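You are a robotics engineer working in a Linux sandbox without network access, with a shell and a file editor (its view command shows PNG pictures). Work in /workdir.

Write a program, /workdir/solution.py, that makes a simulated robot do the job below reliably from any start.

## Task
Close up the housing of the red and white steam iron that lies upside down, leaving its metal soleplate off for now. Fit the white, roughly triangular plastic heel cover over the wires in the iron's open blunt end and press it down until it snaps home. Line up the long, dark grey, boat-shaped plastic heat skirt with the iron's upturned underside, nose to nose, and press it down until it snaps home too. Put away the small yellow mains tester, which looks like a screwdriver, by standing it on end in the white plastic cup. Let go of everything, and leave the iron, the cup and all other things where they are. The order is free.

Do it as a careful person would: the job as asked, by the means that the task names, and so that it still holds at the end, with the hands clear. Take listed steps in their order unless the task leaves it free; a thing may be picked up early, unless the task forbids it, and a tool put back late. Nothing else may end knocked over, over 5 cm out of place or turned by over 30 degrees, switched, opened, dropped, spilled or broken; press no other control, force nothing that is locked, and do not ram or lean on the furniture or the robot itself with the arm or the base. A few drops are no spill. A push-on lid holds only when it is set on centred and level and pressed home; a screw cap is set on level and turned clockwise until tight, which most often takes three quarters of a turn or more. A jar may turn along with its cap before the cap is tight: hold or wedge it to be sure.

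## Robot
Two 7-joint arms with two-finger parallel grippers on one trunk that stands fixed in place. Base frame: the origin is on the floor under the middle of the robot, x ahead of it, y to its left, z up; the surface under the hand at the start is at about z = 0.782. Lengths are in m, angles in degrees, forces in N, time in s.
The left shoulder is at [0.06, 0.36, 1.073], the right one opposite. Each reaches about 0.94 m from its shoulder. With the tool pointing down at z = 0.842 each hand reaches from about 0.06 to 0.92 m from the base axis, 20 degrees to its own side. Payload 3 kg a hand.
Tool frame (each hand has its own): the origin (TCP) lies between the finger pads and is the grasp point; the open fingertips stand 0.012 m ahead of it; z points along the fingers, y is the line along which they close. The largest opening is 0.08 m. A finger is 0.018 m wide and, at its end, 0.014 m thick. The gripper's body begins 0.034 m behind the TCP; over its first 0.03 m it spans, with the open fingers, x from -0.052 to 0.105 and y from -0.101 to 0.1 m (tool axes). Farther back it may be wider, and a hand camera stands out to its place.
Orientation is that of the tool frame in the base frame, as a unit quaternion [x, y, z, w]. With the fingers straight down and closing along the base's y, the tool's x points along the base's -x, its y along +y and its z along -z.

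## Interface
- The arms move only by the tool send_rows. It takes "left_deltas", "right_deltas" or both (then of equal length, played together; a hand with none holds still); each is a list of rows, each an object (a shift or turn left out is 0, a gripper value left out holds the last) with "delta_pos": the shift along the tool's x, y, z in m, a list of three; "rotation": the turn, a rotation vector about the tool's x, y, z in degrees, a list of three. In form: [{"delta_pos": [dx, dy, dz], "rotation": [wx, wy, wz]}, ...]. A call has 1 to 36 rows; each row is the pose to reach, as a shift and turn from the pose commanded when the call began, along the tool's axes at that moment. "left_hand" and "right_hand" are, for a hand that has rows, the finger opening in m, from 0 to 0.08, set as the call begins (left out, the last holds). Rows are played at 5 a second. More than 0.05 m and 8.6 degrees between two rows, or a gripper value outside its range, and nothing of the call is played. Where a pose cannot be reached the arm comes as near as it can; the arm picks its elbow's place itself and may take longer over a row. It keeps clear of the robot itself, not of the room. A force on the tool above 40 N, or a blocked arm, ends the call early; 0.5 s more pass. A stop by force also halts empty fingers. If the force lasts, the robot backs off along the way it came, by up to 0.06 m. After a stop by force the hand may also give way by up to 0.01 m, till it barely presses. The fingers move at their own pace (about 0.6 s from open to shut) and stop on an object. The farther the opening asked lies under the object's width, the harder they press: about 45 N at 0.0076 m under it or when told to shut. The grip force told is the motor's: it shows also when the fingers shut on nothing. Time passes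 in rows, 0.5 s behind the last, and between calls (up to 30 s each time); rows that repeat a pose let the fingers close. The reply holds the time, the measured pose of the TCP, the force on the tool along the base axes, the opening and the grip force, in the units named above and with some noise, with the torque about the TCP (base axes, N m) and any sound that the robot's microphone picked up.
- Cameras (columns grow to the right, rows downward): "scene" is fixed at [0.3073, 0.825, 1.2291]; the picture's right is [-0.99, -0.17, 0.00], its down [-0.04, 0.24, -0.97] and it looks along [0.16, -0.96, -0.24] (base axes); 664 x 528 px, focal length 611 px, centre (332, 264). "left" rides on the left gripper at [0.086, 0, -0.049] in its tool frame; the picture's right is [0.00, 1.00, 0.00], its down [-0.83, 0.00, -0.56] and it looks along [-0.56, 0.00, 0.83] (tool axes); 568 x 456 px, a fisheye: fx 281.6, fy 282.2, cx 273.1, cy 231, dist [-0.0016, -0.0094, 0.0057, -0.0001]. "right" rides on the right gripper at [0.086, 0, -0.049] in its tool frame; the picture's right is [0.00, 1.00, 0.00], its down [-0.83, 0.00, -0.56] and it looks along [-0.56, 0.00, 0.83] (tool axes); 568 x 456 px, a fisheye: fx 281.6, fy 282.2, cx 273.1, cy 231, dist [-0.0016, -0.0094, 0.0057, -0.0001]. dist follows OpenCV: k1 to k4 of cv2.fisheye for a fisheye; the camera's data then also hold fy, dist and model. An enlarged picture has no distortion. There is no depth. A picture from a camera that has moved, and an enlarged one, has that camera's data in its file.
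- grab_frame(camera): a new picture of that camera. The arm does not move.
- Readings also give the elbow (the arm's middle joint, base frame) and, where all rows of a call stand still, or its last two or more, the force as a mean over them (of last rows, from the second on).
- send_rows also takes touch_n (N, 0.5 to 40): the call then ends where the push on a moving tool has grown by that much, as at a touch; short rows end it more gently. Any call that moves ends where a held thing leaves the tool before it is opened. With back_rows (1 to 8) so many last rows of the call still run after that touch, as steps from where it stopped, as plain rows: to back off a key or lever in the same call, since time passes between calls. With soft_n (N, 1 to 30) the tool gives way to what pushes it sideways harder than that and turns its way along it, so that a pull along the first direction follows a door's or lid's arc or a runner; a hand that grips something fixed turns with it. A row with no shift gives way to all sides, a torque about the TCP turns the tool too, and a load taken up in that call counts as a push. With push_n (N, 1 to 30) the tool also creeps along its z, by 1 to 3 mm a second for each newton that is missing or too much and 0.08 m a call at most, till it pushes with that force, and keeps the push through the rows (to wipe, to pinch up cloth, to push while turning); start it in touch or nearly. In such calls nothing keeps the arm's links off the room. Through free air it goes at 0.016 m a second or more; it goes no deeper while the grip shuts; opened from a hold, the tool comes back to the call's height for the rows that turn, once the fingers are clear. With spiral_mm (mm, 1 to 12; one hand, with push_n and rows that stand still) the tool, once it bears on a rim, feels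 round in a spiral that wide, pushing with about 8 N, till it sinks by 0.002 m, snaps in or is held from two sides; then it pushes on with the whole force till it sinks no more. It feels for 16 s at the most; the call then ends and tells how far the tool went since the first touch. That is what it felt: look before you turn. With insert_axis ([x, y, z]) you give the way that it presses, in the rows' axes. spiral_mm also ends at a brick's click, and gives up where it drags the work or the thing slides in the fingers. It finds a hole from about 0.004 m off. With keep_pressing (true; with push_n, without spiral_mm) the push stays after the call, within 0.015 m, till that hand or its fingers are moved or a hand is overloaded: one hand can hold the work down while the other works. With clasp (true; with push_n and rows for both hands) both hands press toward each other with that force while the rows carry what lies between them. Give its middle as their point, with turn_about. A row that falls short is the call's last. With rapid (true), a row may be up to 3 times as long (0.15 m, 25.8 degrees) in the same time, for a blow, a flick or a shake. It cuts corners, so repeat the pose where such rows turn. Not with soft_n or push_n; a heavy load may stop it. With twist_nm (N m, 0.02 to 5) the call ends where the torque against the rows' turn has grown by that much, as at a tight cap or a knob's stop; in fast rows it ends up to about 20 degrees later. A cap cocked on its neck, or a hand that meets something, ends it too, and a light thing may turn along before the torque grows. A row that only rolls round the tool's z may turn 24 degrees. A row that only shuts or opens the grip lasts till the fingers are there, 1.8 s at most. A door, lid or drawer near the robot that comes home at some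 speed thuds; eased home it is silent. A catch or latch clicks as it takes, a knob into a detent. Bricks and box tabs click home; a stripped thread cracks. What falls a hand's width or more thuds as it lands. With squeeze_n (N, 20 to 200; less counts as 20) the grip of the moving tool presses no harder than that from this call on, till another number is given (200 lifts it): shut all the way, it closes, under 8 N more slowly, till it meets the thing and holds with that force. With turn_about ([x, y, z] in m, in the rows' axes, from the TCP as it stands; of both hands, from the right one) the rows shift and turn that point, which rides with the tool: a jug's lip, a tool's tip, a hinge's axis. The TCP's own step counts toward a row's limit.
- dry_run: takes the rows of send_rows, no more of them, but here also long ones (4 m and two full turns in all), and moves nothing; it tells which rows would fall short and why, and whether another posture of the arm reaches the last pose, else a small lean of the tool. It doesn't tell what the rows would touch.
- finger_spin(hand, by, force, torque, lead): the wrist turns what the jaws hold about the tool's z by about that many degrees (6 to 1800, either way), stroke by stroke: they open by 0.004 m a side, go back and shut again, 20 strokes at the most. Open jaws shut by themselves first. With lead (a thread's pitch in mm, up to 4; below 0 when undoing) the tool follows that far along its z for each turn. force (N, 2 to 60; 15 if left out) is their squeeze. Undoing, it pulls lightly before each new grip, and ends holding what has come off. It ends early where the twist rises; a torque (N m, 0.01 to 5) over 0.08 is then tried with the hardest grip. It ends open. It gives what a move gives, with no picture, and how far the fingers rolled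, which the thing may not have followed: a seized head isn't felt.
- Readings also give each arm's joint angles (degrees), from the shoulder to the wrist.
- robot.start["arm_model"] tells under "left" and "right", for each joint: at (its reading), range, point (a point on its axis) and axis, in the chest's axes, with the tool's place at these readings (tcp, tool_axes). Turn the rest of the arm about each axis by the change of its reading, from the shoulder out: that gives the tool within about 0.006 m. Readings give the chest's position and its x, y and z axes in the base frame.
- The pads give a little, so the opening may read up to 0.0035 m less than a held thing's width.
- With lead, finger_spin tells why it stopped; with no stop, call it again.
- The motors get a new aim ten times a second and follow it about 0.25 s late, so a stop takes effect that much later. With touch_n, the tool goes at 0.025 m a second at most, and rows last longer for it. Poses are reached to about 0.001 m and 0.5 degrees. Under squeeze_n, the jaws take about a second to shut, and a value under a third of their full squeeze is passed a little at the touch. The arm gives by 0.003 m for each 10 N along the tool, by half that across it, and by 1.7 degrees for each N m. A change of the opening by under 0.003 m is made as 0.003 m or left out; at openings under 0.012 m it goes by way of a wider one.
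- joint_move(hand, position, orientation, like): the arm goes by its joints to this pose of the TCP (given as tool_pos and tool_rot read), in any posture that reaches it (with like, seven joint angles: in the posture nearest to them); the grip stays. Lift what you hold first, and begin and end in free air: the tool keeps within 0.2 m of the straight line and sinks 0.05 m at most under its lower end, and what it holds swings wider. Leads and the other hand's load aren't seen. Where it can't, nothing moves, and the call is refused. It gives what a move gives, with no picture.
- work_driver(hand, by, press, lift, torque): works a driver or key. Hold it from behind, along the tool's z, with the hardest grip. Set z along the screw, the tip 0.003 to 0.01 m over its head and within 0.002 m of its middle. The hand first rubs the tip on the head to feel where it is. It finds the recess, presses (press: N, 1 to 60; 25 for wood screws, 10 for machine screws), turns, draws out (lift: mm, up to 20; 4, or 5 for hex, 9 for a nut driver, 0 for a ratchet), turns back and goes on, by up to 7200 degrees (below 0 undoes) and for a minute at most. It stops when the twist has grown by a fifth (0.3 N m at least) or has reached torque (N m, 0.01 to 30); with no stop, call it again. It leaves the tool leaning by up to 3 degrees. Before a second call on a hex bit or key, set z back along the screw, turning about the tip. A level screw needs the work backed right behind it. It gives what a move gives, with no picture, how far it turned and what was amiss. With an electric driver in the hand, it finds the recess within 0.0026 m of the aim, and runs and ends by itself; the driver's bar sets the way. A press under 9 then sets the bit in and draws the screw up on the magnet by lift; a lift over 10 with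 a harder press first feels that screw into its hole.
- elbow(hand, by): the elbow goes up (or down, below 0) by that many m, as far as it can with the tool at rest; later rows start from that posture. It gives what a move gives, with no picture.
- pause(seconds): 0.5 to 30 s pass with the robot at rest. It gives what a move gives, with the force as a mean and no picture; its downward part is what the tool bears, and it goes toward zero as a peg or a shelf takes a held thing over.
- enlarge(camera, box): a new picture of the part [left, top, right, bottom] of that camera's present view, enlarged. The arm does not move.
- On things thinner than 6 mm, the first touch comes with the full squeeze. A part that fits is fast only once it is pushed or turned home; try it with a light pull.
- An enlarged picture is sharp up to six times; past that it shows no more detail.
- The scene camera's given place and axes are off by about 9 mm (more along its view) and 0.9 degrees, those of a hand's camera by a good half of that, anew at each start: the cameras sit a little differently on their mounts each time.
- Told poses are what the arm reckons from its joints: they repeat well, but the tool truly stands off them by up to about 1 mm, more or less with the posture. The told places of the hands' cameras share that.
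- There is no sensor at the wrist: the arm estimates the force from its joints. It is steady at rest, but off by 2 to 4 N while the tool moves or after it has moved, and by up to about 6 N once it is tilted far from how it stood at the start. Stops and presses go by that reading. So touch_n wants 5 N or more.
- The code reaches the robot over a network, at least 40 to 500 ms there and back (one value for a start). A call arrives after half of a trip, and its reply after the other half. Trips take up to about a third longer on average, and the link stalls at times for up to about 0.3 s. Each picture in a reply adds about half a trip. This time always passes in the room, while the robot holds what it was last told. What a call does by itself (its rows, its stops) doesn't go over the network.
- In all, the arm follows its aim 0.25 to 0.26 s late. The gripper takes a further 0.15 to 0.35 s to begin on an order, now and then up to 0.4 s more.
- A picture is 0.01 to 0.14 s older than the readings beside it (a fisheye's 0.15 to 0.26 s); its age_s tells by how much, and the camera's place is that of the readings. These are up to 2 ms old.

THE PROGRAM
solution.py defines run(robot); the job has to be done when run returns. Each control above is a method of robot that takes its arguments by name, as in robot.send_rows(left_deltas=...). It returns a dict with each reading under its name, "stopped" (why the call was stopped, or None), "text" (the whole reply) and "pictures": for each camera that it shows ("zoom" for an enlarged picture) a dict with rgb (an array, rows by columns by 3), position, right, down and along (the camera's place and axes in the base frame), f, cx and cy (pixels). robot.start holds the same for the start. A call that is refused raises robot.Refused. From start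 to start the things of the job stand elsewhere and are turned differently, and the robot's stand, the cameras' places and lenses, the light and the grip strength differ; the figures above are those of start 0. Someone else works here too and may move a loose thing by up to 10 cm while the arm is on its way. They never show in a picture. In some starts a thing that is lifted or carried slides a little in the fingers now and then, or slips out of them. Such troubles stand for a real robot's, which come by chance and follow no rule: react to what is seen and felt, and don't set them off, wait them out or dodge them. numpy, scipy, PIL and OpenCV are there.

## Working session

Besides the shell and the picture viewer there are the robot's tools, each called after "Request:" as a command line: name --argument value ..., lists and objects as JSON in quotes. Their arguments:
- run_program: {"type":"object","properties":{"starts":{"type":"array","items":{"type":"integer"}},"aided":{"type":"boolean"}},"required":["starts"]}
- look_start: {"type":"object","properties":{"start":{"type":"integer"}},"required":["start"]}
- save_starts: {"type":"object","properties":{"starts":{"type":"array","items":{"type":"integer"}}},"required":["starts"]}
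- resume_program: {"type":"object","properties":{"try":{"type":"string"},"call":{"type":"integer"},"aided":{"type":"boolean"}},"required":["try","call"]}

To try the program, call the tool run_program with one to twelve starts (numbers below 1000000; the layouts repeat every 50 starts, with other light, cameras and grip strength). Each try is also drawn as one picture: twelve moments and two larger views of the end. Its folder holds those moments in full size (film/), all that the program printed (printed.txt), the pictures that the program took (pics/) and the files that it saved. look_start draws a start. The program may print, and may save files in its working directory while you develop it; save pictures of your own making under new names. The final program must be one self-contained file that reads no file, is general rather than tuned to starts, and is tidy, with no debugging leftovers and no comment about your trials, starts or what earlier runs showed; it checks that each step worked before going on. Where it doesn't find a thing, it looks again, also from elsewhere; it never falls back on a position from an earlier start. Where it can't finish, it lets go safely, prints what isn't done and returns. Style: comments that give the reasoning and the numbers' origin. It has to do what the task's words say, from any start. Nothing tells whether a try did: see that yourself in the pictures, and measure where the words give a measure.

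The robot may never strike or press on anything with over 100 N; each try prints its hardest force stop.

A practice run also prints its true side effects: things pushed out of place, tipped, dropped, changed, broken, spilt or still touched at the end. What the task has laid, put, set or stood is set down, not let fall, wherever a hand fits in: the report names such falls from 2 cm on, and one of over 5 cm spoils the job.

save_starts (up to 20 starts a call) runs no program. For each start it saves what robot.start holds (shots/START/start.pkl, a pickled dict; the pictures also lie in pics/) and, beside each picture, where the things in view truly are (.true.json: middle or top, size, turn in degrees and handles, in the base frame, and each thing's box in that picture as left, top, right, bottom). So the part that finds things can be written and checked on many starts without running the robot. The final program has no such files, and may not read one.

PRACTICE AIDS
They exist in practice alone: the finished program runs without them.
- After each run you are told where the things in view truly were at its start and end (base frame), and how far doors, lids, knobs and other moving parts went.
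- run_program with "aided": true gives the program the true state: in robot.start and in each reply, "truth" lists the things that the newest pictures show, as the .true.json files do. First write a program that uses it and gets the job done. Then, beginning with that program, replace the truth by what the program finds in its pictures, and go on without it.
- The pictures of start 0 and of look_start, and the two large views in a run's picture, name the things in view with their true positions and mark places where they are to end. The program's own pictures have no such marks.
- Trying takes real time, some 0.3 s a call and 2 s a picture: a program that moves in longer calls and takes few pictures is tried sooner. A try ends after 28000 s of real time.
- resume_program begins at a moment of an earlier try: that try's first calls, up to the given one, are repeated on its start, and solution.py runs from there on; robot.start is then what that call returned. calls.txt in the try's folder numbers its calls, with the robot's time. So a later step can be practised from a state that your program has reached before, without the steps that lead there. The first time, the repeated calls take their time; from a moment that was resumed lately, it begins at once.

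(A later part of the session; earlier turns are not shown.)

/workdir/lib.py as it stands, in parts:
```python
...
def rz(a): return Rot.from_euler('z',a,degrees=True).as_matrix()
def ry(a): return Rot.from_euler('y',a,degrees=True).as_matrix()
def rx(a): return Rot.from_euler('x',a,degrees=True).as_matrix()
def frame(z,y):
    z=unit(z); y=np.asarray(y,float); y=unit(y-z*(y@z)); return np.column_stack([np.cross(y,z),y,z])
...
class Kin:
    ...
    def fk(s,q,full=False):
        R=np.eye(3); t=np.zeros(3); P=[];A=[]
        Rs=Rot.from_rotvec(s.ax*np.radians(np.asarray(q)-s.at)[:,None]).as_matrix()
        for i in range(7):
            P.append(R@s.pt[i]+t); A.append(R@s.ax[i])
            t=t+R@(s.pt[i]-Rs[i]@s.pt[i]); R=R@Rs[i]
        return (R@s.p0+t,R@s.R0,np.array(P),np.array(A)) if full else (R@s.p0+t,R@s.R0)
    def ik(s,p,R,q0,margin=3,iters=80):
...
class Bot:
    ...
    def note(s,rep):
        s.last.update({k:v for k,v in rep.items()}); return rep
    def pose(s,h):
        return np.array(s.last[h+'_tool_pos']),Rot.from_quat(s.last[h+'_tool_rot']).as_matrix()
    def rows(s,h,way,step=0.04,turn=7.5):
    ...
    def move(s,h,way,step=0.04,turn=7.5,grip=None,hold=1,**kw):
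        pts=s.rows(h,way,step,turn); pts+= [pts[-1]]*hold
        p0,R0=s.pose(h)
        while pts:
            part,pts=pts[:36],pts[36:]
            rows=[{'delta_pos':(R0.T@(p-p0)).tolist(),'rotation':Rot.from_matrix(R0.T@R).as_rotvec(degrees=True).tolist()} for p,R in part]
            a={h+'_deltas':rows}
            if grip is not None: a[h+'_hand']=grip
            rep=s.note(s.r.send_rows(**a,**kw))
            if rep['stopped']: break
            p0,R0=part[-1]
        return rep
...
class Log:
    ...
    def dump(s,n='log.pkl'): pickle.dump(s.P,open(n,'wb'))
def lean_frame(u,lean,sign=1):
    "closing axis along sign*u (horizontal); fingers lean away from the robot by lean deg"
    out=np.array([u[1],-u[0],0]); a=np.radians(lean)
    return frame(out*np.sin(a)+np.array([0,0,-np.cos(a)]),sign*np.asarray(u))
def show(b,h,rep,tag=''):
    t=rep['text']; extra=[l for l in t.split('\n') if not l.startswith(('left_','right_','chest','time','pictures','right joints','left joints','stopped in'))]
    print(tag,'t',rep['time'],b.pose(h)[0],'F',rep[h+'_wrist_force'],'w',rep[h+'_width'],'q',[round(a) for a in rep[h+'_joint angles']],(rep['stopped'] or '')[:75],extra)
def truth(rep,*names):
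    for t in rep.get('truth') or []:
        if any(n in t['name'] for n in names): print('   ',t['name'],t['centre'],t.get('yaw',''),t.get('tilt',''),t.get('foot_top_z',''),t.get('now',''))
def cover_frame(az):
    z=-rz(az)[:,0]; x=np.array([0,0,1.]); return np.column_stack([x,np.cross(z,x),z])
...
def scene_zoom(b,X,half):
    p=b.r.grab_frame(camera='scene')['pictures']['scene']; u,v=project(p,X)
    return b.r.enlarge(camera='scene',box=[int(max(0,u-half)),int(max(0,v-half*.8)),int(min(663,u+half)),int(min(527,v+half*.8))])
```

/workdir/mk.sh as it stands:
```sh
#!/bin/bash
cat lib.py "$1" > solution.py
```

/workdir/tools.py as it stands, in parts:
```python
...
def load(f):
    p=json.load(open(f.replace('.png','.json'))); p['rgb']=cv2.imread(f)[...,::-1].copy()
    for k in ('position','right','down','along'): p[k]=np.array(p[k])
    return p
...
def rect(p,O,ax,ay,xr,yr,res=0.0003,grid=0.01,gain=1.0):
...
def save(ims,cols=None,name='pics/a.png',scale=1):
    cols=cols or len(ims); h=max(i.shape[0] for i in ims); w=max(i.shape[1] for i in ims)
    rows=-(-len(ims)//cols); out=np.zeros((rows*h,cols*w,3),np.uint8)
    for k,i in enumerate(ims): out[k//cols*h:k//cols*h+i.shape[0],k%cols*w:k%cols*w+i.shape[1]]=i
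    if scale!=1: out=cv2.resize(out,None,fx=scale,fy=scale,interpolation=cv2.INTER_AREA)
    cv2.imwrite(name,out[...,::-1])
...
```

```bash
cd /workdir && cat runs/018_start7/calls.txt | tail -32; cat > t.py <<'EOF'
def run(robot):
    b=Bot(robot); H=np.array([0.9515,-0.0665,0.867]); Rh=rz(66); L=Log(b); up=np.array([0,0,1.]); u=Rh[:,0]
    h='right'; p,R=b.pose(h)
    C=np.array([0.5645,0.038,0.941]); Rc=rz(75)@ry(70)@cover_frame(0)@rx(22)
    pin,Rin=Rc.T@(p-C),Rc.T@R
    tool=lambda v:(H+Rh@(np.array(v)+pin),Rh@Rin)
    def tr(rep):
        o={}
        for t in rep['truth']:
            if 'heel' in t['name'] or 'iron housing' in t['name']: o[t['name']]=(t['centre']-H)@Rh; print('   ',t['name'],((t['centre']-H)@Rh*1000).round(1),t['yaw'],t['tilt'],t['foot_top_z'])
        return o
    b.move('left',[([0.55,0.35,1.1],frame([0,0,-1],[0,1,0]))])
    rep=b.move(h,[(p+0.05*up,None),tool([-0.18,0.2,0.08]),tool([-0.175,0.007,0.08]),tool([-0.16,0.007,0.01])]); show(b,h,rep,'near')
    if rep['right_width']<0.01: return
    o=tr(scene_zoom(b,H+Rh@[-0.14,0,0],60)); c=o['iron heel cover']
    p,R=b.pose(h); pin=p-H-Rh@c
    def step(v,tag):
        rows=[{'delta_pos':(R.T@v).tolist()}]*3
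        rep=b.note(robot.send_rows(right_deltas=rows)); o={t['name']:t for t in rep['truth']}
        f=lambda n:(((o[n]['centre']-H)@Rh*1000).round(1),o[n]['yaw'],o[n]['tilt'])
        print(tag,((b.pose(h)[0]-H-pin)@Rh*1000).round(1),(np.array(rep['right_wrist_force'])@Rh).round(1),*f('steam iron housing'),*f('iron heel cover'),'snap' in rep['text'],rep['stopped'])
        return 'snap' in rep['text']
    t=H+Rh@[-0.147,0.0065,0.010]+pin; b.move(h,[(t,R)],step=0.004); b.move(h,[(t,R)])
    for i in range(2): step(0.0012*u,'in')
    step(-0.007*up,'dn')
    for i in range(14):
        if step(-0.002*up,'dn'): break
    for i in range(3): step(0.006*up,'up')
    p,R=b.pose(h); b.move(h,[(p,R)],grip=0.025,hold=4); tr(b.move(h,[(p-0.05*R[:,2],R)],step=0.01))
    scene_zoom(b,H+Rh@[-0.14,0,0],60)
EOF
./mk.sh t.py
```

```text
34 72.5 s send_rows
35 72.8 s grab_frame
36 77.0 s send_rows
37 77.2 s grab_frame
38 77.6 s grab_frame
39 79.6 s send_rows
40 81.7 s send_rows
41 83.8 s send_rows
42 88.3 s send_rows
43 92.3 s send_rows
44 92.5 s grab_frame
45 92.8 s enlarge
46 94.5 s send_rows
47 95.6 s send_rows
48 96.9 s send_rows
49 98.2 s send_rows
50 99.5 s send_rows
51 100.9 s send_rows
52 102.2 s send_rows
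53 103.5 s send_rows
54 104.8 s send_rows
55 106.1 s send_rows
56 107.4 s send_rows
57 108.8 s send_rows
58 110.1 s send_rows
59 111.4 s send_rows
60 112.7 s send_rows
61 114.5 s send_rows
62 117.4 s send_rows
63 119.4 s send_rows
64 119.6 s grab_frame
65 119.9 s enlarge
```

Request:
resume_program --try "runs/011_start7" --call 41 --aided true

```text
start 7: the program ran to its end; ended at 117 s after 22 calls; force stops 0; side effects: none; picture: runs/019_start7/film.png
truly, at the start (base frame, m): steam iron housing middle [0.951, -0.066, 0.867], turned 66.0 degrees; yellow mains tester middle [0.536, -0.13, 0.788], turned -90.0 degrees; plastic cup middle [0.392, -0.096, 0.83], turned 134.0 degrees; iron heel cover middle [0.591, 0.099, 0.789], turned -56.0 degrees; red steam seal middle [0.783, 0.062, 0.809], turned -90.0 degrees; bit case lid middle [0.829, 0.1, 0.819], turned to -0.0 degrees (shut 0.0, open 165.0); screwdriver bit case middle [0.826, 0.108, 0.81], turned -63.0 degrees; iron heat skirt middle [0.932, -0.034, 0.941], turned 57.0 degrees; large fibre router front antenna middle [0.864, 0.371, 0.838], turned to 4.4 degrees (shut 4.0, open 95.0); large fibre router middle [0.935, 0.296, 0.831], turned -40.0 degrees; iron soleplate middle [0.763, -0.135, 0.815], turned 147.0 degrees
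truly, at the end (base frame, m): steam iron housing middle [0.95, -0.071, 0.867], turned 66.0 degrees; yellow mains tester middle [0.536, -0.13, 0.788], turned -90.0 degrees; plastic cup middle [0.392, -0.096, 0.83], turned 134.0 degrees; skirt's neutral contact middle [0.897, -0.124, 0.933], slid to -0.0 (shut 0.0, open 0.002); iron heel cover middle [0.883, -0.201, 0.869], turned 65.0 degrees; skirt's live contact middle [0.934, -0.141, 0.933], slid to -0.0 (shut 0.0, open 0.002); brass terminal screw middle [0.839, -0.16, 0.823], turned to 360.0 degrees (shut 0.0, open 1080.0); steel terminal screw middle [0.817, -0.193, 0.823], turned to 0.0 degrees (shut 0.0, open 1080.0); iron heat skirt middle [0.952, -0.05, 0.941], turned 66.0 degrees; iron soleplate middle [0.763, -0.135, 0.815], turned 147.0 degrees; long red screwdriver middle [0.833, -0.239, 0.816], turned -87.0 degrees; green screwdriver middle [0.901, -0.275, 0.821], turned -80.0 degrees; small screw middle [0.826, -0.327, 0.809], turned -140.0 degrees; braided iron cord middle [0.947, -0.045, 0.825]; ceramic bead middle [1.006, -0.184, 0.808], turned -78.0 degrees; ceramic bead middle [1.006, -0.164, 0.808], turned -43.0 degrees
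truly, parts that move: bit case lid turns from 0 (shut) to 165 (open) degrees: -0 at the start, -0 to -0 on the way, -0 at the end; large fibre router front antenna turns from 4 (shut) to 95 (open) degrees: 4.4 at the start, 4.4 to 4.4 on the way, 4.4 at the end; brass terminal screw turns from 0 (shut) to 1080 (open) degrees: 360 at the start, 360 to 360 on the way, 360 at the end; steel terminal screw turns from 0 (shut) to 1080 (open) degrees: 0 at the start, 0 to 0 on the way, 0 at the end; pliers handle turns from 0 (shut) to 32 (open) degrees: 0 at the start, 0 to 0 on the way, 0 at the end; old switch rocker turns from -9 (shut) to 9 (open) degrees: -9 at the start, -9 to -9 on the way, -9 at the end; skirt's neutral contact slides from 0 (shut) to 2 (open) mm: -0 at the start, -0 to -0 on the way, -0 at the end; skirt's live contact slides from 0 (shut) to 2 (open) mm: -0 at the start, -0 to -0 on the way, -0 at the end
near t 92.3 [ 0.8668 -0.2018  0.9389] F [1.3, 3.0, -0.4] w 0.0148 q [-3, 49, 22, 77, -72, 38, -96]  []
    steam iron housing [-0.3 -0.7  0. ] 66.0 0 [0.806, 0.928]
    iron heel cover [-158.3    7.8   10. ] 65.0 2 [0.814, 0.941]
in [-146.     6.6    9.8] [ 2.   0.2 -0.2] [-0.3 -0.7  0. ] 66.0 0 [-145.9    6.8   10. ] 65.0 2 False None
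in [-145.6    6.6    9.7] [ 0.8  0.1 -0.2] [-0.3 -0.7  0. ] 66.0 0 [-145.9    6.8   10. ] 65.0 1 False None
dn [-145.     6.9    3.3] [ 1.9 -0.7 -1.1] [ 1.1 -1.2  0. ] 66.0 0 [-144.5    6.3    4. ] 65.0 1 False None
dn [-145.     6.9    2.9] [ 2.  -0.5  2. ] [ 1.1 -1.2  0. ] 66.0 0 [-144.5    6.3    3. ] 65.0 1 False None
dn [-144.5    6.6    2.7] [ 1.9 -0.7  5.7] [ 1.1 -1.2  0. ] 66.0 0 [-144.5    6.3    3. ] 65.0 1 False None
dn [-144.3    6.7    2.5] [ 1.4 -0.   8.2] [ 1.1 -1.2  0. ] 66.0 0 [-144.5    6.3    3. ] 65.0 1 False None
dn [-144.2    6.6    2.4] [1.  0.3 9.8] [ 1.1 -1.2  0. ] 66.0 0 [-144.5    6.3    3. ] 65.0 1 False None
dn [-144.2    6.6    2.3] [ 0.1  0.8 12.6] [ 1.1 -1.2  0. ] 66.0 0 [-144.5    6.3    3. ] 66.0 1 False None
dn [-144.2    6.2    1.5] [ 0.3 -0.7 15.2] [ 1.1 -1.2  0. ] 66.0 0 [-145.9    6.8    2. ] 66.0 0 True None
up [-144.1    6.1    1.5] [ 2.1 -0.9  7.9] [ 1.1 -1.2  0. ] 66.0 0 [-145.9    6.8    2. ] 66.0 0 False None
up [-144.1    6.     1.6] [ 2.9 -0.7 -2.4] [ 1.1 -1.2  0. ] 66.0 0 [-145.9    6.8    2. ] 65.0 0 False None
up [-144.6    5.8    7.7] [ 3.  -0.5 -4.3] [-1.2 -1.1  1. ] 66.0 2 [-148.1    6.9    8. ] 66.0 2 False None
    steam iron housing [-4.7 -0.5  0. ] 66.0 0 [0.806, 0.928]
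    iron heel cover [-150.7    7.9    2. ] 65.0 0 [0.806, 0.932]
```

```bash
cd /workdir
python -c "
from tools import *
Z,F,Z6=pickle.load(open('m1.pkl','rb'))
for p in Z+Z6: print(p['position'].round(3),p['along'].round(2),round(p['f']),p['rgb'].shape)
save([p['rgb'] for p in Z[:6]],3)
"
```

```text
[ 0.763 -0.336  1.023] [ 0.35  0.67 -0.66] 743 (568, 568, 3)
[ 0.751 -0.36   0.935] [ 0.43  0.83 -0.34] 743 (568, 568, 3)
[ 0.645 -0.098  0.955] [ 0.89 -0.31 -0.34] 743 (568, 568, 3)
[ 0.843 -0.194  1.107] [ 0.06  0.14 -0.99] 837 (568, 568, 3)
[ 0.841 -0.092  1.127] [ 0.13  0.05 -0.99] 664 (568, 568, 3)
[0.708 0.115 0.966] [ 0.89 -0.4  -0.23] 743 (568, 568, 3)
[ 0.654 -0.004  0.966] [ 0.9  -0.4  -0.19] 742 (568, 568, 3)
[ 0.899 -0.311  1.043] [-0.21  0.74 -0.64] 743 (568, 568, 3)
[0.546 0.095 1.028] [-0.  0. -1.] 743 (568, 568, 3)
[ 0.418 -0.005  0.954] [ 0.52  0.44 -0.73] 743 (568, 568, 3)
[ 0.657 -0.007  0.957] [-0.52  0.44 -0.74] 743 (568, 568, 3)
[ 0.742 -0.358  1.064] [ 0.37  0.66 -0.65] 665 (568, 568, 3)
[ 0.726 -0.371  0.955] [ 0.49  0.8  -0.36] 664 (568, 568, 3)
[ 0.611 -0.097  1.002] [ 0.87 -0.2  -0.45] 664 (568, 568, 3)
[ 0.84  -0.17   1.147] [ 0.13  0.09 -0.99] 598 (568, 568, 3)
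[ 0.862 -0.045  1.187] [ 0.17  0.01 -0.99] 446 (568, 568, 3)
[0.635 0.08  1.024] [ 0.84 -0.37 -0.4 ] 447 (568, 568, 3)
```

View /workdir/pics/a.png

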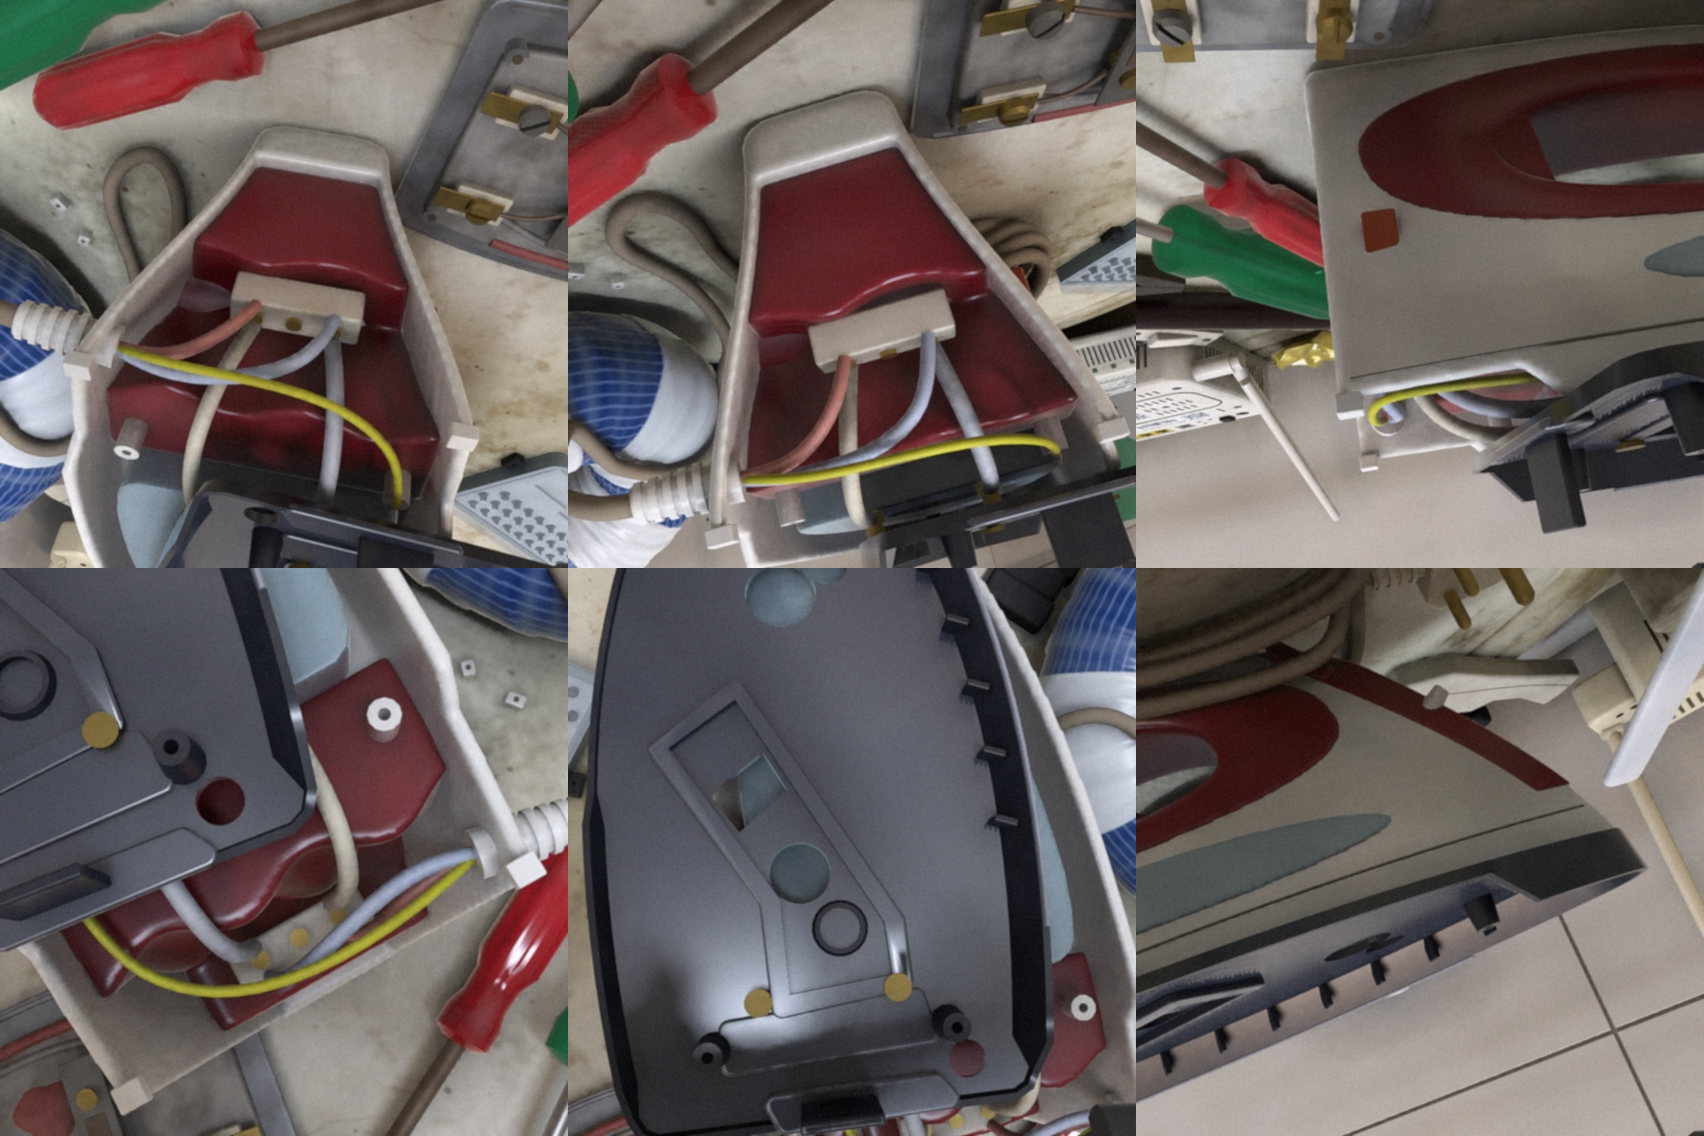

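```bash
cd /workdir && python -c "
from tools import *
a=load('shots/0/pics/000_right.png'); c=load('shots/0/pics/000_left.png')
save([rect(p,[0,0,0.79],[0,-1,0],[1,0,0],(-0.35,0.5),(0.3,1.1),res=0.001,grid=0.05) for p in (c,a)],2)
"; cat e1.py
```

```text
VIEWS=(([-0.30,0.01,0.16],[-0.13,0,0.01],100),([-0.33,0.01,0.07],[-0.14,0,0.0],100),([-0.14,0.22,0.09],[-0.12,0,0.01],100),([-0.14,0.007,0.24],[-0.11,0.007,0.05],90),([-0.05,0.05,0.26],[-0.03,0.03,0.06],110),([0.06,0.02,0.26],[0.08,0.02,0.06],110),([0.08,0.25,0.10],[0.08,0.0,0.04],100),([-0.05,0.25,0.10],[-0.05,0.0,0.05],100),([-0.22,-0.10,0.18],[-0.10,0.0,0.05],100))
def run(robot):
    b=Bot(robot); H=np.array([0.901,-0.066,0.867]); Rh=rz(66); L=Log(b)
    W=lambda v:H+Rh@np.array(v,float)
    h='right'; k=Kin(robot.start,h)
    rep=b.move('left',[([0.5,0.45,1.15],None)]); print(list(rep['pictures']))
    C=np.array([0.541,0.099,0.789])
    V=[(W(e),W(t),half) for e,t,half in VIEWS]+[(C+np.array(e),C,100) for e in ([0,0,0.24],[-0.12,-0.1,0.17],[0.12,-0.1,0.17])]
    for e,t,half in V:
        p,R,q,err,low=best_view(k,e,t,np.array(b.last[h+'_joint angles']),floor=t[2]+0.06)
        try: rep=jmove(b,h,p,R,q)
        except robot.Refused as x: print(x); continue
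        b.note(robot.pause(seconds=0.5))
        pic=L.grab(h); pp,RR=b.pose(h); print((RR.T@(pic['position']-pp)).round(4),(RR.T@pic['along']).round(3),rep['stopped'])
        L.zoom(h,t,half,pic)
    L.dump()
```

View /workdir/pics/a.png

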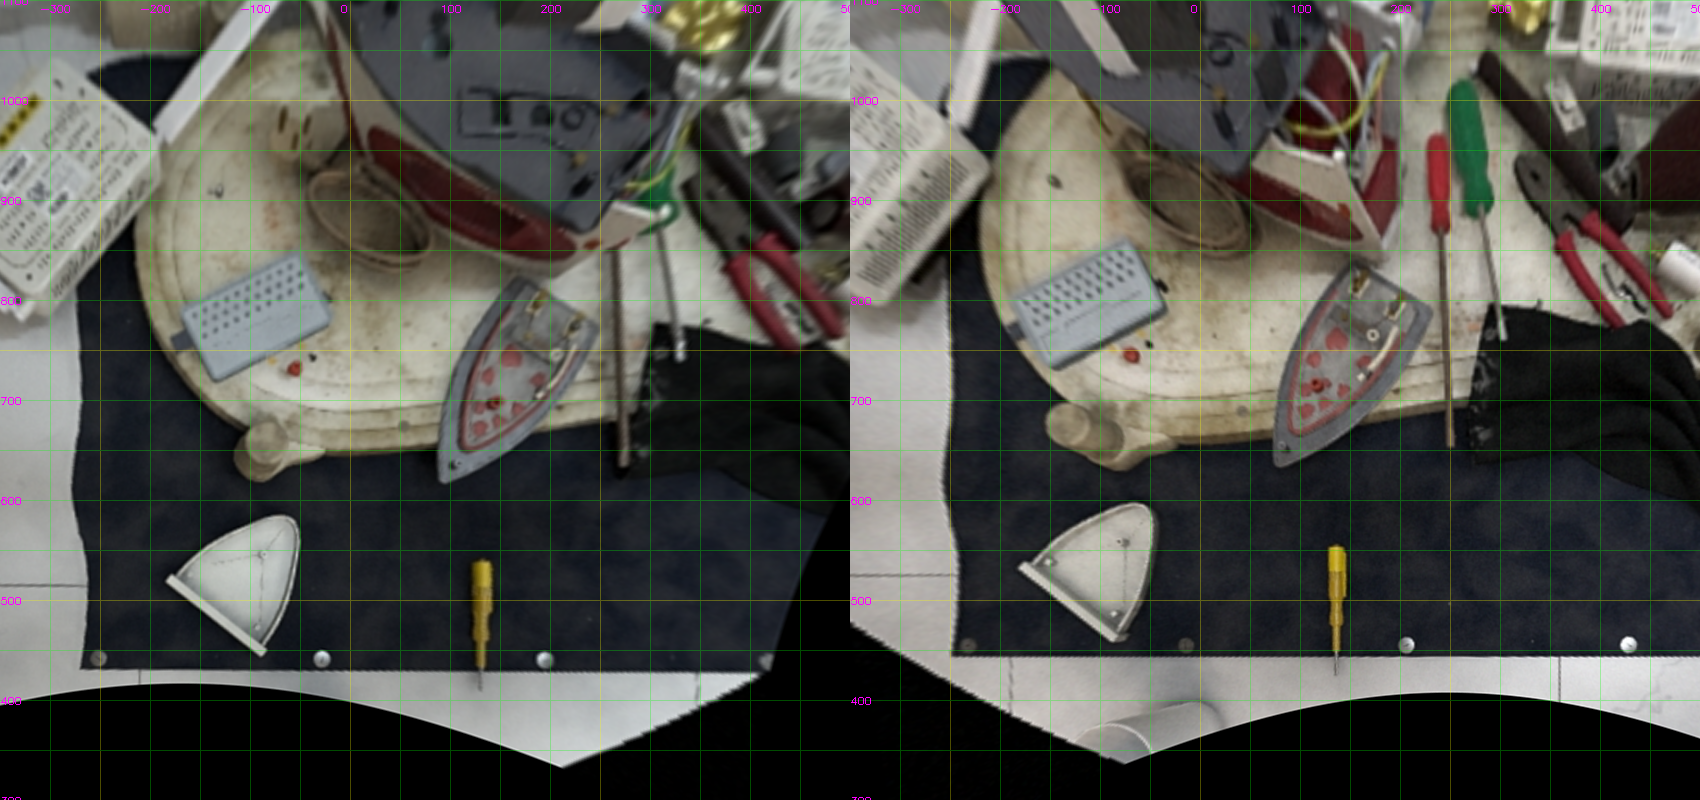

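```bash
cd /workdir && cat > s3.py <<'EOF'
from lib import *
st=pickle.load(open('shots/0/start.pkl','rb'))
k=Kin(st,'right'); print(k.lo,k.hi)
def path(k,q,p0,R0,p1,R1,n=12):
    w=Rot.from_matrix(R0.T@R1).as_rotvec(); worst=0; marg=99
    for i in range(1,n+1):
        q,e=k.ik(p0+(p1-p0)*i/n,R0@Rot.from_rotvec(w*i/n).as_matrix(),q,margin=1); worst=max(worst,e); marg=min(marg,(q-k.lo).min(),(k.hi-q).min())
    return q,worst,marg
q0=np.array(st['right_joint angles']); p0,R0=k.fk(q0)
a=np.radians(30); tip=np.array([-1.,0,0]); up=np.array([0,0,1.])
z=tip*np.sin(a)-up*np.cos(a); x=tip*np.cos(a)+up*np.sin(a); R=np.column_stack([x,np.cross(z,x),z])
for T in ([.54,-.13,.8],[.59,-.18,.8]):
  T=np.array(T)
  q1,e,m=path(k,q0,p0,R0,T,R); print('pick',q1.round(),round(e,4),round(m))
  q1,e,m=path(k,q1,T,R,T+.2*up,R)
  for cup in ([.27,-.16],[.27,.08],[.43,-.16],[.43,.08]):
    for az in (0,30,60,90,120,150,180):
        d=rz(az)[:,0]; z=d*np.cos(a)-up*np.sin(a); x=-up*np.cos(a)-d*np.sin(a); R2=np.column_stack([x,np.cross(z,x),z])
        P=np.r_[cup,1.03]; q2,e,m=path(k,q1,T+.2*up,R,P,R2,20); q3,e2,m2=path(k,q2,P,R2,P-.13*up,R2)
        if max(e,e2)<0.002: print(cup,az,q3.round(),round(min(m,m2)))
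EOF
python s3.py
```

```text
[-164.  -99. -164.    6. -164.  -33. -209.] [164.  99. 164. 174. 164. 179. 119.]
pick [ 13.  37.  10. 107.   6.  65.  19.] 0.0 56
[0.27, -0.16] 120 [  25.   -9.  -11.  166.   63.   67. -156.] 6
[0.27, -0.16] 150 [  13.    2.    5.  153.   41.   78. -161.] 21
[0.27, -0.16] 180 [   7.    9.   20.  142.   21.   85. -165.] 32
[0.27, 0.08] 0 [-21. -52. 102. 146. -31.  20. 118.] 1
[0.27, 0.08] 30 [-24. -63. 107. 159.  -0. -26.  80.] 7
[0.27, 0.08] 90 [  39.    5.   20.  149.  135.   38. -160.] 23
[0.27, 0.08] 120 [  30.   10.   21.  144.   92.   51. -148.] 28
[0.27, 0.08] 150 [  20.   20.   27.  131.   56.   65. -143.] 42
[0.27, 0.08] 180 [  16.   33.   36.  114.   27.   80. -141.] 56
[0.43, -0.16] 60 [  36.   -4.  -16.  160.  126.   43. -159.] 12
[0.43, -0.16] 90 [  18.    3.   -8.  153.   86.   59. -151.] 19
[0.43, -0.16] 120 [   4.   12.    4.  138.   56.   73. -151.] 35
[0.43, -0.16] 150 [  -3.   22.   15.  123.   32.   86. -154.] 50
[0.43, -0.16] 180 [  -6.   31.   28.  111.    8.   97. -158.] 51
[0.43, 0.08] 30 [ 155.  -52. -105.  140. -145.   60.  118.] 1
[0.43, 0.08] 60 [  33.   16.   15.  132.  162.   27. -173.] 2
[0.43, 0.08] 90 [  22.   18.   22.  132.  109.   38. -148.] 38
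[0.43, 0.08] 120 [  12.   25.   26.  123.   68.   54. -138.] 47
[0.43, 0.08] 150 [   8.   38.   31.  105.   37.   74. -133.] 59
[0.43, 0.08] 180 [  10.   54.   39.   81.   10.   98. -134.] 45
pick [10. 41.  7. 99.  4. 70. 14.] 0.0 58
[0.27, -0.16] 120 [  20.   -9.   -6.  166.   63.   67. -156.] 6
[0.27, -0.16] 150 [  10.    2.    9.  153.   41.   78. -161.] 21
[0.27, -0.16] 180 [   4.   10.   23.  142.   21.   85. -164.] 32
[0.27, 0.08] 0 [-21. -52. 102. 146. -31.  20. 118.] 1
[0.27, 0.08] 30 [-25. -62. 108. 159.   3. -26.  76.] 7
[0.27, 0.08] 60 [-16. -68. 103. 151. 163.  39. -95.] 1
[0.27, 0.08] 90 [  37.    5.   22.  149.  135.   38. -160.] 22
[0.27, 0.08] 120 [  28.   10.   23.  144.   91.   51. -148.] 28
[0.27, 0.08] 150 [  18.   20.   29.  131.   56.   64. -143.] 42
[0.27, 0.08] 180 [  14.   34.   37.  114.   26.   80. -140.] 58
[0.43, -0.16] 60 [  30.   -4.  -11.  160.  126.   43. -159.] 12
[0.43, -0.16] 90 [  14.    3.   -3.  153.   85.   59. -151.] 19
[0.43, -0.16] 120 [   1.   12.    7.  138.   56.   73. -151.] 35
[0.43, -0.16] 150 [  -6.   22.   18.  123.   31.   85. -153.] 51
[0.43, -0.16] 180 [  -8.   32.   30.  111.    7.   97. -157.] 52
[0.43, 0.08] 60 [  32.   16.   17.  132.  162.   27. -174.] 2
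[0.43, 0.08] 90 [  20.   18.   24.  132.  109.   37. -149.] 38
[0.43, 0.08] 120 [  10.   26.   28.  123.   68.   53. -137.] 48
[0.43, 0.08] 150 [   6.   39.   33.  105.   35.   73. -133.] 60
[0.43, 0.08] 180 [   9.   55.   40.   81.    9.   98. -134.] 44
```

```bash
cd /workdir
cat > base.py <<'EOF'
import numpy as np, cv2, pickle
from scipy.spatial.transform import Rotation
from scipy.optimize import least_squares
UP = np.array([0.0, 0.0, 1.0])
def unit(v):
    v = np.asarray(v, float)
    return v / np.linalg.norm(v, axis=-1, keepdims=True)
def pose(rotation, position):
    T = np.eye(4); T[:3, :3], T[:3, 3] = rotation, position
    return T
def shift(x=0.0, y=0.0, z=0.0): return pose(np.eye(3), (x, y, z))
def mm(x=0.0, y=0.0, z=0.0): return shift(x / 1000, y / 1000, z / 1000)
def turn(axis, degrees): return pose(Rotation.from_euler(axis, degrees, degrees=True).as_matrix(), (0, 0, 0))
def inverse(T): return pose(T[:3, :3].T, -T[:3, :3].T @ T[:3, 3])
def apply(T, points): return np.asarray(points, float) @ T[:3, :3].T + T[:3, 3]
def rotvec(T): return Rotation.from_matrix(T[:3, :3]).as_rotvec()
def motion(v): return pose(Rotation.from_rotvec(v[3:]).as_matrix(), v[:3])
def axes(z, y, position=(0, 0, 0)):
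    z = unit(z); y = unit(np.asarray(y) - z * np.dot(y, z))
    return pose(np.column_stack([np.cross(y, z), y, z]), position)
MOUNT = axes((-0.5621, 0, 0.8271), (-0.8271, 0, -0.5621), (0.086, 0, -0.049))
def viewpoint(eye, target, right):
    along = unit(np.subtract(target, eye))
    return axes(along, np.cross(along, right), eye) @ inverse(MOUNT)
class Setback(Exception): pass
class Arm:
    def __init__(s, job, name): s.job, s.name, s.held = job, name, None
    def reading(s, key): return s.job.readings[s.name + '_' + key]
    @property
    def pose(s): return pose(Rotation.from_quat(s.reading('tool_rot')).as_matrix(), s.reading('tool_pos'))
    def send(s, rows, grip=None, **options):
        options[s.name + '_deltas'] = [{'delta_pos': T[:3, 3].tolist(), 'rotation': np.degrees(rotvec(T)).tolist()} for T in rows]
        if grip is not None: options[s.name + '_hand'] = grip
        rep = s.job.note(s.job.robot.send_rows(**options))
        if s.held and s.reading('width') < s.held:
            s.held = None; raise Setback('lost: %s' % rep['stopped'])
        return rep
    def move(s, *way, step=0.04, hold=2, **options):
        start = a = s.pose; path = []
        for b in way:
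            w = rotvec(inverse(a) @ b); d = b[:3, 3] - a[:3, 3]
            n = int(max(np.linalg.norm(d) / step, np.degrees(np.linalg.norm(w)) / 7.5)) + 1
            path += [shift(*d * i / n) @ a @ motion(np.r_[0, 0, 0, w * i / n]) for i in range(1, n + 1)]
            a = b
        path += [a] * hold
        for i in range(0, len(path), 36):
            rep = s.send([inverse(start) @ T for T in path[i:i + 36]], **options)
            if rep['stopped']: break
            start = path[i:i + 36][-1]
        e = inverse(a) @ s.pose
        if (rep['stopped'] and 'touch_n' not in options) or (not rep['stopped'] and np.linalg.norm(e[:3, 3]) > 0.003):
            print('  MOVE', s.name, rep['time'], a[:3, 3].round(3), (e[:3, 3] * 1000).round(1), np.round(s.reading('joint angles')), (rep['stopped'] or '')[:150])
        return rep
    def grip(s, width):
        s.held = None
        s.send([np.eye(4)] * 5, grip=width); return s.reading('width')
    def look(s, target=None, radius=None, tag=''):
        r = s.job.robot
        if target is None: pic = s.job.note(r.grab_frame(camera=s.name))['pictures'][s.name]
        else:
            lens = r.start['pictures'][s.name]; x, y, z = apply(inverse(s.pose @ MOUNT), target)
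            t = np.arctan2(np.hypot(x, y), z) / np.hypot(x, y) * lens['f']; u, v = lens['cx'] + x * t, lens['cy'] + y * t
            half = lens['f'] * np.arctan(radius / np.linalg.norm([x, y, z])); H, W = lens['rgb'].shape[:2]
            box = [int(max(0, u - half)), int(max(0, v - half)), int(min(W - 1, u + half)), int(min(H - 1, v + half))]
            pic = s.job.note(r.enlarge(camera=s.name, box=box))['pictures']['zoom']
        pic = dict(pic); pic.update(T=s.pose, hand=s.name, tag=tag, truth=dict(s.job.truth), q=s.reading('joint angles'), time=s.job.readings['time'])
        s.job.log.append(pic); return pic
EOF
cat > c1.py <<'EOF'
SURVEY = (((0.42, 0.08, 1.15), (0.48, 0.03, 0.78), 0), ((0.45, 0.10, 1.00), (0.78, 0.06, 0.82), 0), ((0.60, None, 1.12), (0.64, 0.03, 0.80), -70),
          ((0.64, None, 1.10), (0.68, 0.03, 0.80), 90), ((0.80, 0.10, 1.20), (0.62, 0.04, 0.80), 160), ((0.80, 0.08, 1.22), (0.86, 0.05, 0.85), 140))
def down(x, y, z, yaw=0): return shift(x, y, z) @ turn('z', yaw) @ turn('y', 180)
def leaning(lean, x, y, z):
    a = np.radians(lean); return axes((0, -np.sin(a), -np.cos(a)), (-1, 0, 0), np.array([x, y, z]) / 1000)
class Job:
    def __init__(s, robot):
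        s.robot, s.readings, s.log, s.truth, s.snaps = robot, {}, [], {}, 0; s.note(robot.start)
        s.L, s.R = Arm(s, 'left'), Arm(s, 'right')
    def note(s, rep):
        s.readings.update(rep); s.snaps += 'snap' in rep.get('text', '')
        for t in rep.get('truth') or []:
            o = s.truth.get(t['name'])
            if o and t['name'] in ('plastic cup', 'yellow mains tester', 'iron heel cover', 'iron heat skirt', 'steam iron housing') and not (s.R.held or s.L.held) and np.linalg.norm(np.subtract(o['centre'], t['centre'])) > 0.01: print('  MOVED', rep['time'], t['name'], o['centre'], t['centre'], o['yaw'], t['yaw'], t['tilt'])
            s.truth[t['name']] = t
        return rep
    def at(s, name, dyaw=0, dz=0):
        t = s.truth[name]; return shift(*t['centre']) @ shift(z=dz) @ turn('z', t['yaw'] + dyaw)
    def iron(s): return s.at('steam iron housing') @ mm(0, 6.5, 0)
    def skirt(s): return s.at('iron heat skirt', dz=-0.013)
    def rel(s, name):
        t = s.truth[name]; return (apply(inverse(s.iron()), t['centre']) * 1000).round(1), t['yaw'], t['tilt']
    def park(s, arm): 
        arm.move(shift(z=0.03) @ arm.pose, down(0.55, 0.42 if arm is s.L else -0.42, 1.15, 0 if arm is s.L else 90))
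    def survey(s):
        s.park(s.R)
        for arm, side in ((s.L, 1), (s.R, -1)):
            for eye, target, yaw in SURVEY:
                y = side * eye[1] if eye[1] else side * 0.08 - 0.22 * np.sin(np.radians(yaw))
                arm.move(viewpoint((eye[0], y, eye[2]), (target[0], side * target[1], target[2]), turn('z', yaw)[:3, 1])); arm.look(tag='survey')
            if arm is s.L: s.park(arm)
    def watch(s, arm, T, eye, target, radius, tag, right=None):
        eye, target = apply(T, np.array(eye) / 1000), apply(T, np.array(target) / 1000)
        arm.move(viewpoint(eye, target, np.cross(UP, target - eye) if right is None else T[:3, :3] @ right)); return arm.look(target, radius, tag)
    def press(s, arm, limit=32):
        f0 = arm.reading('wrist_force')[2]; n0 = s.snaps; z0 = arm.pose[2, 3]; sent = 0
        for i in range(20):
            arm.send([shift(*arm.pose[:3, :3].T @ (-0.002 * UP))] * 2); sent += 0.002; f = arm.reading('wrist_force')[2]
            if s.snaps > n0 or f > limit: break
        print('press', s.snaps > n0, f0, f, sent, round(z0 - arm.pose[2, 3], 4))
        arm.send([shift(*arm.pose[:3, :3].T @ ((sent - (z0 - arm.pose[2, 3])) * UP))] * 3); print('  relieved', arm.reading('wrist_force'))
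        return s.snaps > n0
    def do_skirt(s):
        L, R = s.L, s.R; I = s.iron(); G = leaning(35, -121, 5, 23.5); mid = apply(I, (0, 0, 0.03))
        s.watch(R, I, (-20, 40, 300), (0, 10, 70), 0.15, 'iron', (-1, 0, 0))
        s.watch(L, I, (100, 290, 90), (0, 0, 20), 0.16, 'iron')
        R.move(shift(z=0.06) @ s.skirt() @ G, grip=0.02); R.look(tag='pregrip')
        R.move(shift(z=0.025) @ s.skirt() @ G); R.look(tag='pregrip')
        R.move(s.skirt() @ G, step=0.005, touch_n=6); print('tab', R.grip(0)); R.held = 0.0012
        R.move(shift(z=0.014) @ R.pose, step=0.005); R.look(tag='lifted'); L.look(mid, 0.16, 'lifted')
        seat = s.iron() @ mm(19, 0, 61)
        R.move(shift(z=0.012) @ seat @ G, step=0.01); R.look(tag='hover'); L.look(mid, 0.16, 'hover'); print(s.rel('iron heat skirt'))
        R.move(shift(z=-0.008) @ seat @ G, step=0.002, touch_n=6); R.grip(0.015)
        R.move(shift(z=0.03) @ R.pose, step=0.01); R.look(tag='laid'); L.look(mid, 0.16, 'laid'); print(s.rel('iron heat skirt'))
        P = seat @ leaning(45, -65, 20, 26)
        R.move(shift(z=0.03) @ P, grip=0.0); R.move(P, step=0.005)
        s.press(R); R.move(shift(z=0.05) @ R.pose); R.look(tag='snapped'); L.look(mid, 0.16, 'snapped'); print(s.rel('iron heat skirt'))
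        s.watch(R, I, (-60, 30, 260), (-40, 0, 70), 0.13, 'snapped', (-1, 0, 0))
        s.park(R)
    def cover(s):
        t = s.truth['iron heel cover']; return shift(*t['centre']) @ turn('z', t['yaw'] + 17.7) @ turn('y', -90)
    def do_cover(s):
        L, R = s.L, s.R; a = np.radians(20); GA = axes((-1, 0, 0), (0, np.cos(a), np.sin(a)), (0.008, -0.037, -0.015)); GB = leaning(35, 0, 4, 64)
        L.move(shift(z=0.06) @ L.pose, shift(z=0.2) @ s.cover() @ GA); L.look(s.cover()[:3, 3], 0.13, 'cover')
        L.move(shift(z=0.05) @ s.cover() @ GA, grip=0.022); L.look(tag='cover')
        L.move(s.cover() @ GA, step=0.01, touch_n=6); print('wall', L.grip(0)); L.held = 0.0012
        L.move(shift(z=0.02) @ L.pose); L.look(tag='inleft'); print(s.truth['iron heel cover'])
        C = shift(0.56, 0.04, 0.94) @ turn('z', 75) @ turn('y', 70) @ turn('y', -90) @ turn('x', 15)
        L.move(shift(z=0.08) @ L.pose, C @ GA); L.look(tag='present')
        R.move(C @ GB @ shift(z=-0.08), grip=0.04); R.look(tag='present')
        R.move(C @ GB, step=0.01, touch_n=6); print('bar', R.grip(0)); R.held = 0.01
        L.grip(0.022); L.move(L.pose @ shift(z=-0.12), step=0.02); L.look(C[:3, 3], 0.09, 'handed'); R.look(tag='handed')
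        I = s.iron(); s.park(L)
        at = lambda *v: I @ mm(*v) @ GB
        R.move(shift(z=0.05) @ R.pose, at(-180, 200, 80), at(-172, 0, 80), at(-170, 0, 40)); R.look(tag='behind')
        s.watch(L, I, (-20, 310, 60), (-130, 0, 20), 0.11, 'behind'); s.watch(L, I, (-110, 370, 60), (-130, 0, 20), 0.11, 'behind')
        c = s.rel('iron heel cover'); print(c); off = np.array([-170, 0, 40]) - c[0]
        R.move(at(*off + [-156, 0, 30]), at(*off + [-155, 0, 10]), step=0.01); R.look(tag='near'); L.look(apply(I, (-0.13, 0, 0.01)), 0.10, 'near')
        c = s.rel('iron heel cover'); print(c); off += np.array([-155, 0, 10]) - c[0]
        R.move(at(*off + [-145.5, 0, 9]), step=0.002); R.move(at(*off + [-145.5, 0, 4]), step=0.002)
        s.press(R); R.grip(0.025); R.move(R.pose @ shift(z=-0.04), step=0.01); R.look(tag='closed'); L.look(apply(I, (-0.13, 0, 0.01)), 0.10, 'closed'); print(s.rel('iron heel cover'))
        R.move(shift(z=0.08) @ R.pose); s.watch(L, I, (-20, 310, 60), (-130, 0, 20), 0.11, 'closed'); s.park(L)
    def do_tester(s):
        R = s.R
        tester = lambda: s.at('yellow mains tester', dyaw=-90)      # x toward the blade
        a = np.radians(30); G = axes((np.sin(a), 0, -np.cos(a)), (0, -1, 0), (-0.057, 0, 0.0102))
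        R.move(down(0.6, -0.25, 1.1, 60), shift(z=0.2) @ tester() @ G, grip=0.03); R.look(tester()[:3, 3], 0.13, 'tester')
        R.move(shift(z=0.06) @ tester() @ G); R.look(tag='tester')
        R.move(tester() @ G, step=0.01, touch_n=6); print('handle', R.grip(0), R.pose[2, 3]); R.held = 0.005
        R.move(shift(z=0.03) @ R.pose); R.look(tag='testerheld'); R.move(shift(z=0.17) @ R.pose)
        cup = lambda: shift(*s.truth['plastic cup']['centre'][:2], 0.785)
        R.move(viewpoint(apply(cup(), (0.03, 0, 0.3)), apply(cup(), (0, 0, 0.05)), (0, 1, 0))); R.look(apply(cup(), (0, 0, 0.05)), 0.12, 'cup')
        stand = lambda z, lean=0: cup() @ turn('z', -30) @ shift(z=z) @ turn('x', lean) @ turn('y', 90) @ turn('x', 180) @ shift(x=-0.066) @ G
        R.move(shift(z=0.05) @ stand(0.12) @ turn('y', 0), stand(0.12)); R.look(tag='overcup'); print(s.truth['yellow mains tester'], R.reading('joint angles'))
        s.watch(s.L, cup(), (60, 260, 200), (0, 0, 130), 0.13, 'overcup')
        R.move(stand(0.02), stand(0.012, 10), step=0.02); R.look(tag='incup')
        R.move(stand(-0.01, 10), step=0.002, touch_n=5); print('tip', R.pose[2, 3] - stand(0, 10)[2, 3], R.reading('wrist_force'), s.truth['yellow mains tester']['foot_top_z'])
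        R.grip(0.04); R.move(R.pose @ shift(z=-0.06), step=0.01); R.move(shift(z=0.1) @ R.pose); s.L.look(apply(cup(), (0, 0, 0.08)), 0.13, 'stood'); R.look(tag='stood')
        print(s.truth['yellow mains tester'], s.truth['plastic cup'])
def run(robot):
    np.set_printoptions(suppress=True); job = Job(robot)
    try:
        job.survey(); job.do_skirt(); job.do_cover(); job.do_tester()
    except Setback as e: print('SETBACK', job.readings['time'], e)
    pickle.dump(job.log, open('log.pkl', 'wb'))
EOF
cat > s3.py <<'EOF'
exec(open('base.py').read()); exec(open('c1.py').read())
np.set_printoptions(suppress=True,precision=3)
a = np.radians(30); G = axes((np.sin(a), 0, -np.cos(a)), (0, -1, 0), (-0.057, 0, 0.0102))
print(turn('z',-180)@G)
print(turn('z', -30)@turn('y', 90) @ turn('x', 180) @ shift(x=-0.066) @ G)
print(turn('z', -30)@turn('y', 90) @ shift(x=-0.066) @ G)
import lib; print(lib.cover_frame(-38.3)); print(turn('z',-38.3)@turn('y',-90)); print(lib.lean_frame([1,0,0],35,-1),leaning(35,0,0,0)); print(down(0,0,0)); print(lib.CAM_AX,MOUNT)
print(viewpoint((0,0,0),(1,0,-1),np.cross(UP,(1,0,-1))))
EOF
python s3.py
```

```text
[[-0.866 -0.    -0.5    0.057]
 [-0.     1.    -0.     0.   ]
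 [ 0.5    0.    -0.866  0.01 ]
 [ 0.     0.     0.     1.   ]]
[[-0.433  0.5    0.75  -0.009]
 [ 0.25   0.866 -0.433  0.005]
 [-0.866 -0.    -0.5    0.123]
 [ 0.     0.     0.     1.   ]]
[[ 0.433 -0.5   -0.75   0.009]
 [-0.25  -0.866  0.433 -0.005]
 [-0.866  0.    -0.5    0.123]
 [ 0.     0.     0.     1.   ]]
[[ 0.     0.62  -0.785]
 [ 0.     0.785  0.62 ]
 [ 1.    -0.     0.   ]]
[[ 0.     0.62  -0.785  0.   ]
 [-0.     0.785  0.62   0.   ]
 [ 1.     0.     0.     0.   ]
 [ 0.     0.     0.     1.   ]]
[[ 0.    -1.     0.   ]
 [-0.819  0.    -0.574]
 [ 0.574  0.    -0.819]] [[ 0.    -1.     0.     0.   ]
 [-0.819  0.    -0.574  0.   ]
 [ 0.574  0.    -0.819  0.   ]
 [ 0.     0.     0.     1.   ]]
[[-1.  0.  0.  0.]
 [ 0.  1.  0.  0.]
 [-0.  0. -1.  0.]
 [ 0.  0.  0.  1.]]
[[ 0.    -0.827 -0.562]
 [ 1.     0.     0.   ]
 [ 0.    -0.562  0.827]] [[ 0.    -0.827 -0.562  0.086]
 [ 1.     0.     0.     0.   ]
 [ 0.    -0.562  0.827 -0.049]
 [ 0.     0.     0.     1.   ]]
[[-0.982  0.     0.187  0.094]
 [ 0.     1.     0.     0.   ]
 [-0.187  0.    -0.982 -0.032]
 [ 0.     0.     0.     1.   ]]
```

```bash
cd /workdir && sed -i "s/ @ turn('y', 90) @ turn('x', 180) @ shift(x=-0.066)/ @ turn('y', 90) @ shift(x=-0.066)/" c1.py && cat base.py c1.py > solution.py
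```

```text
(no output)
```

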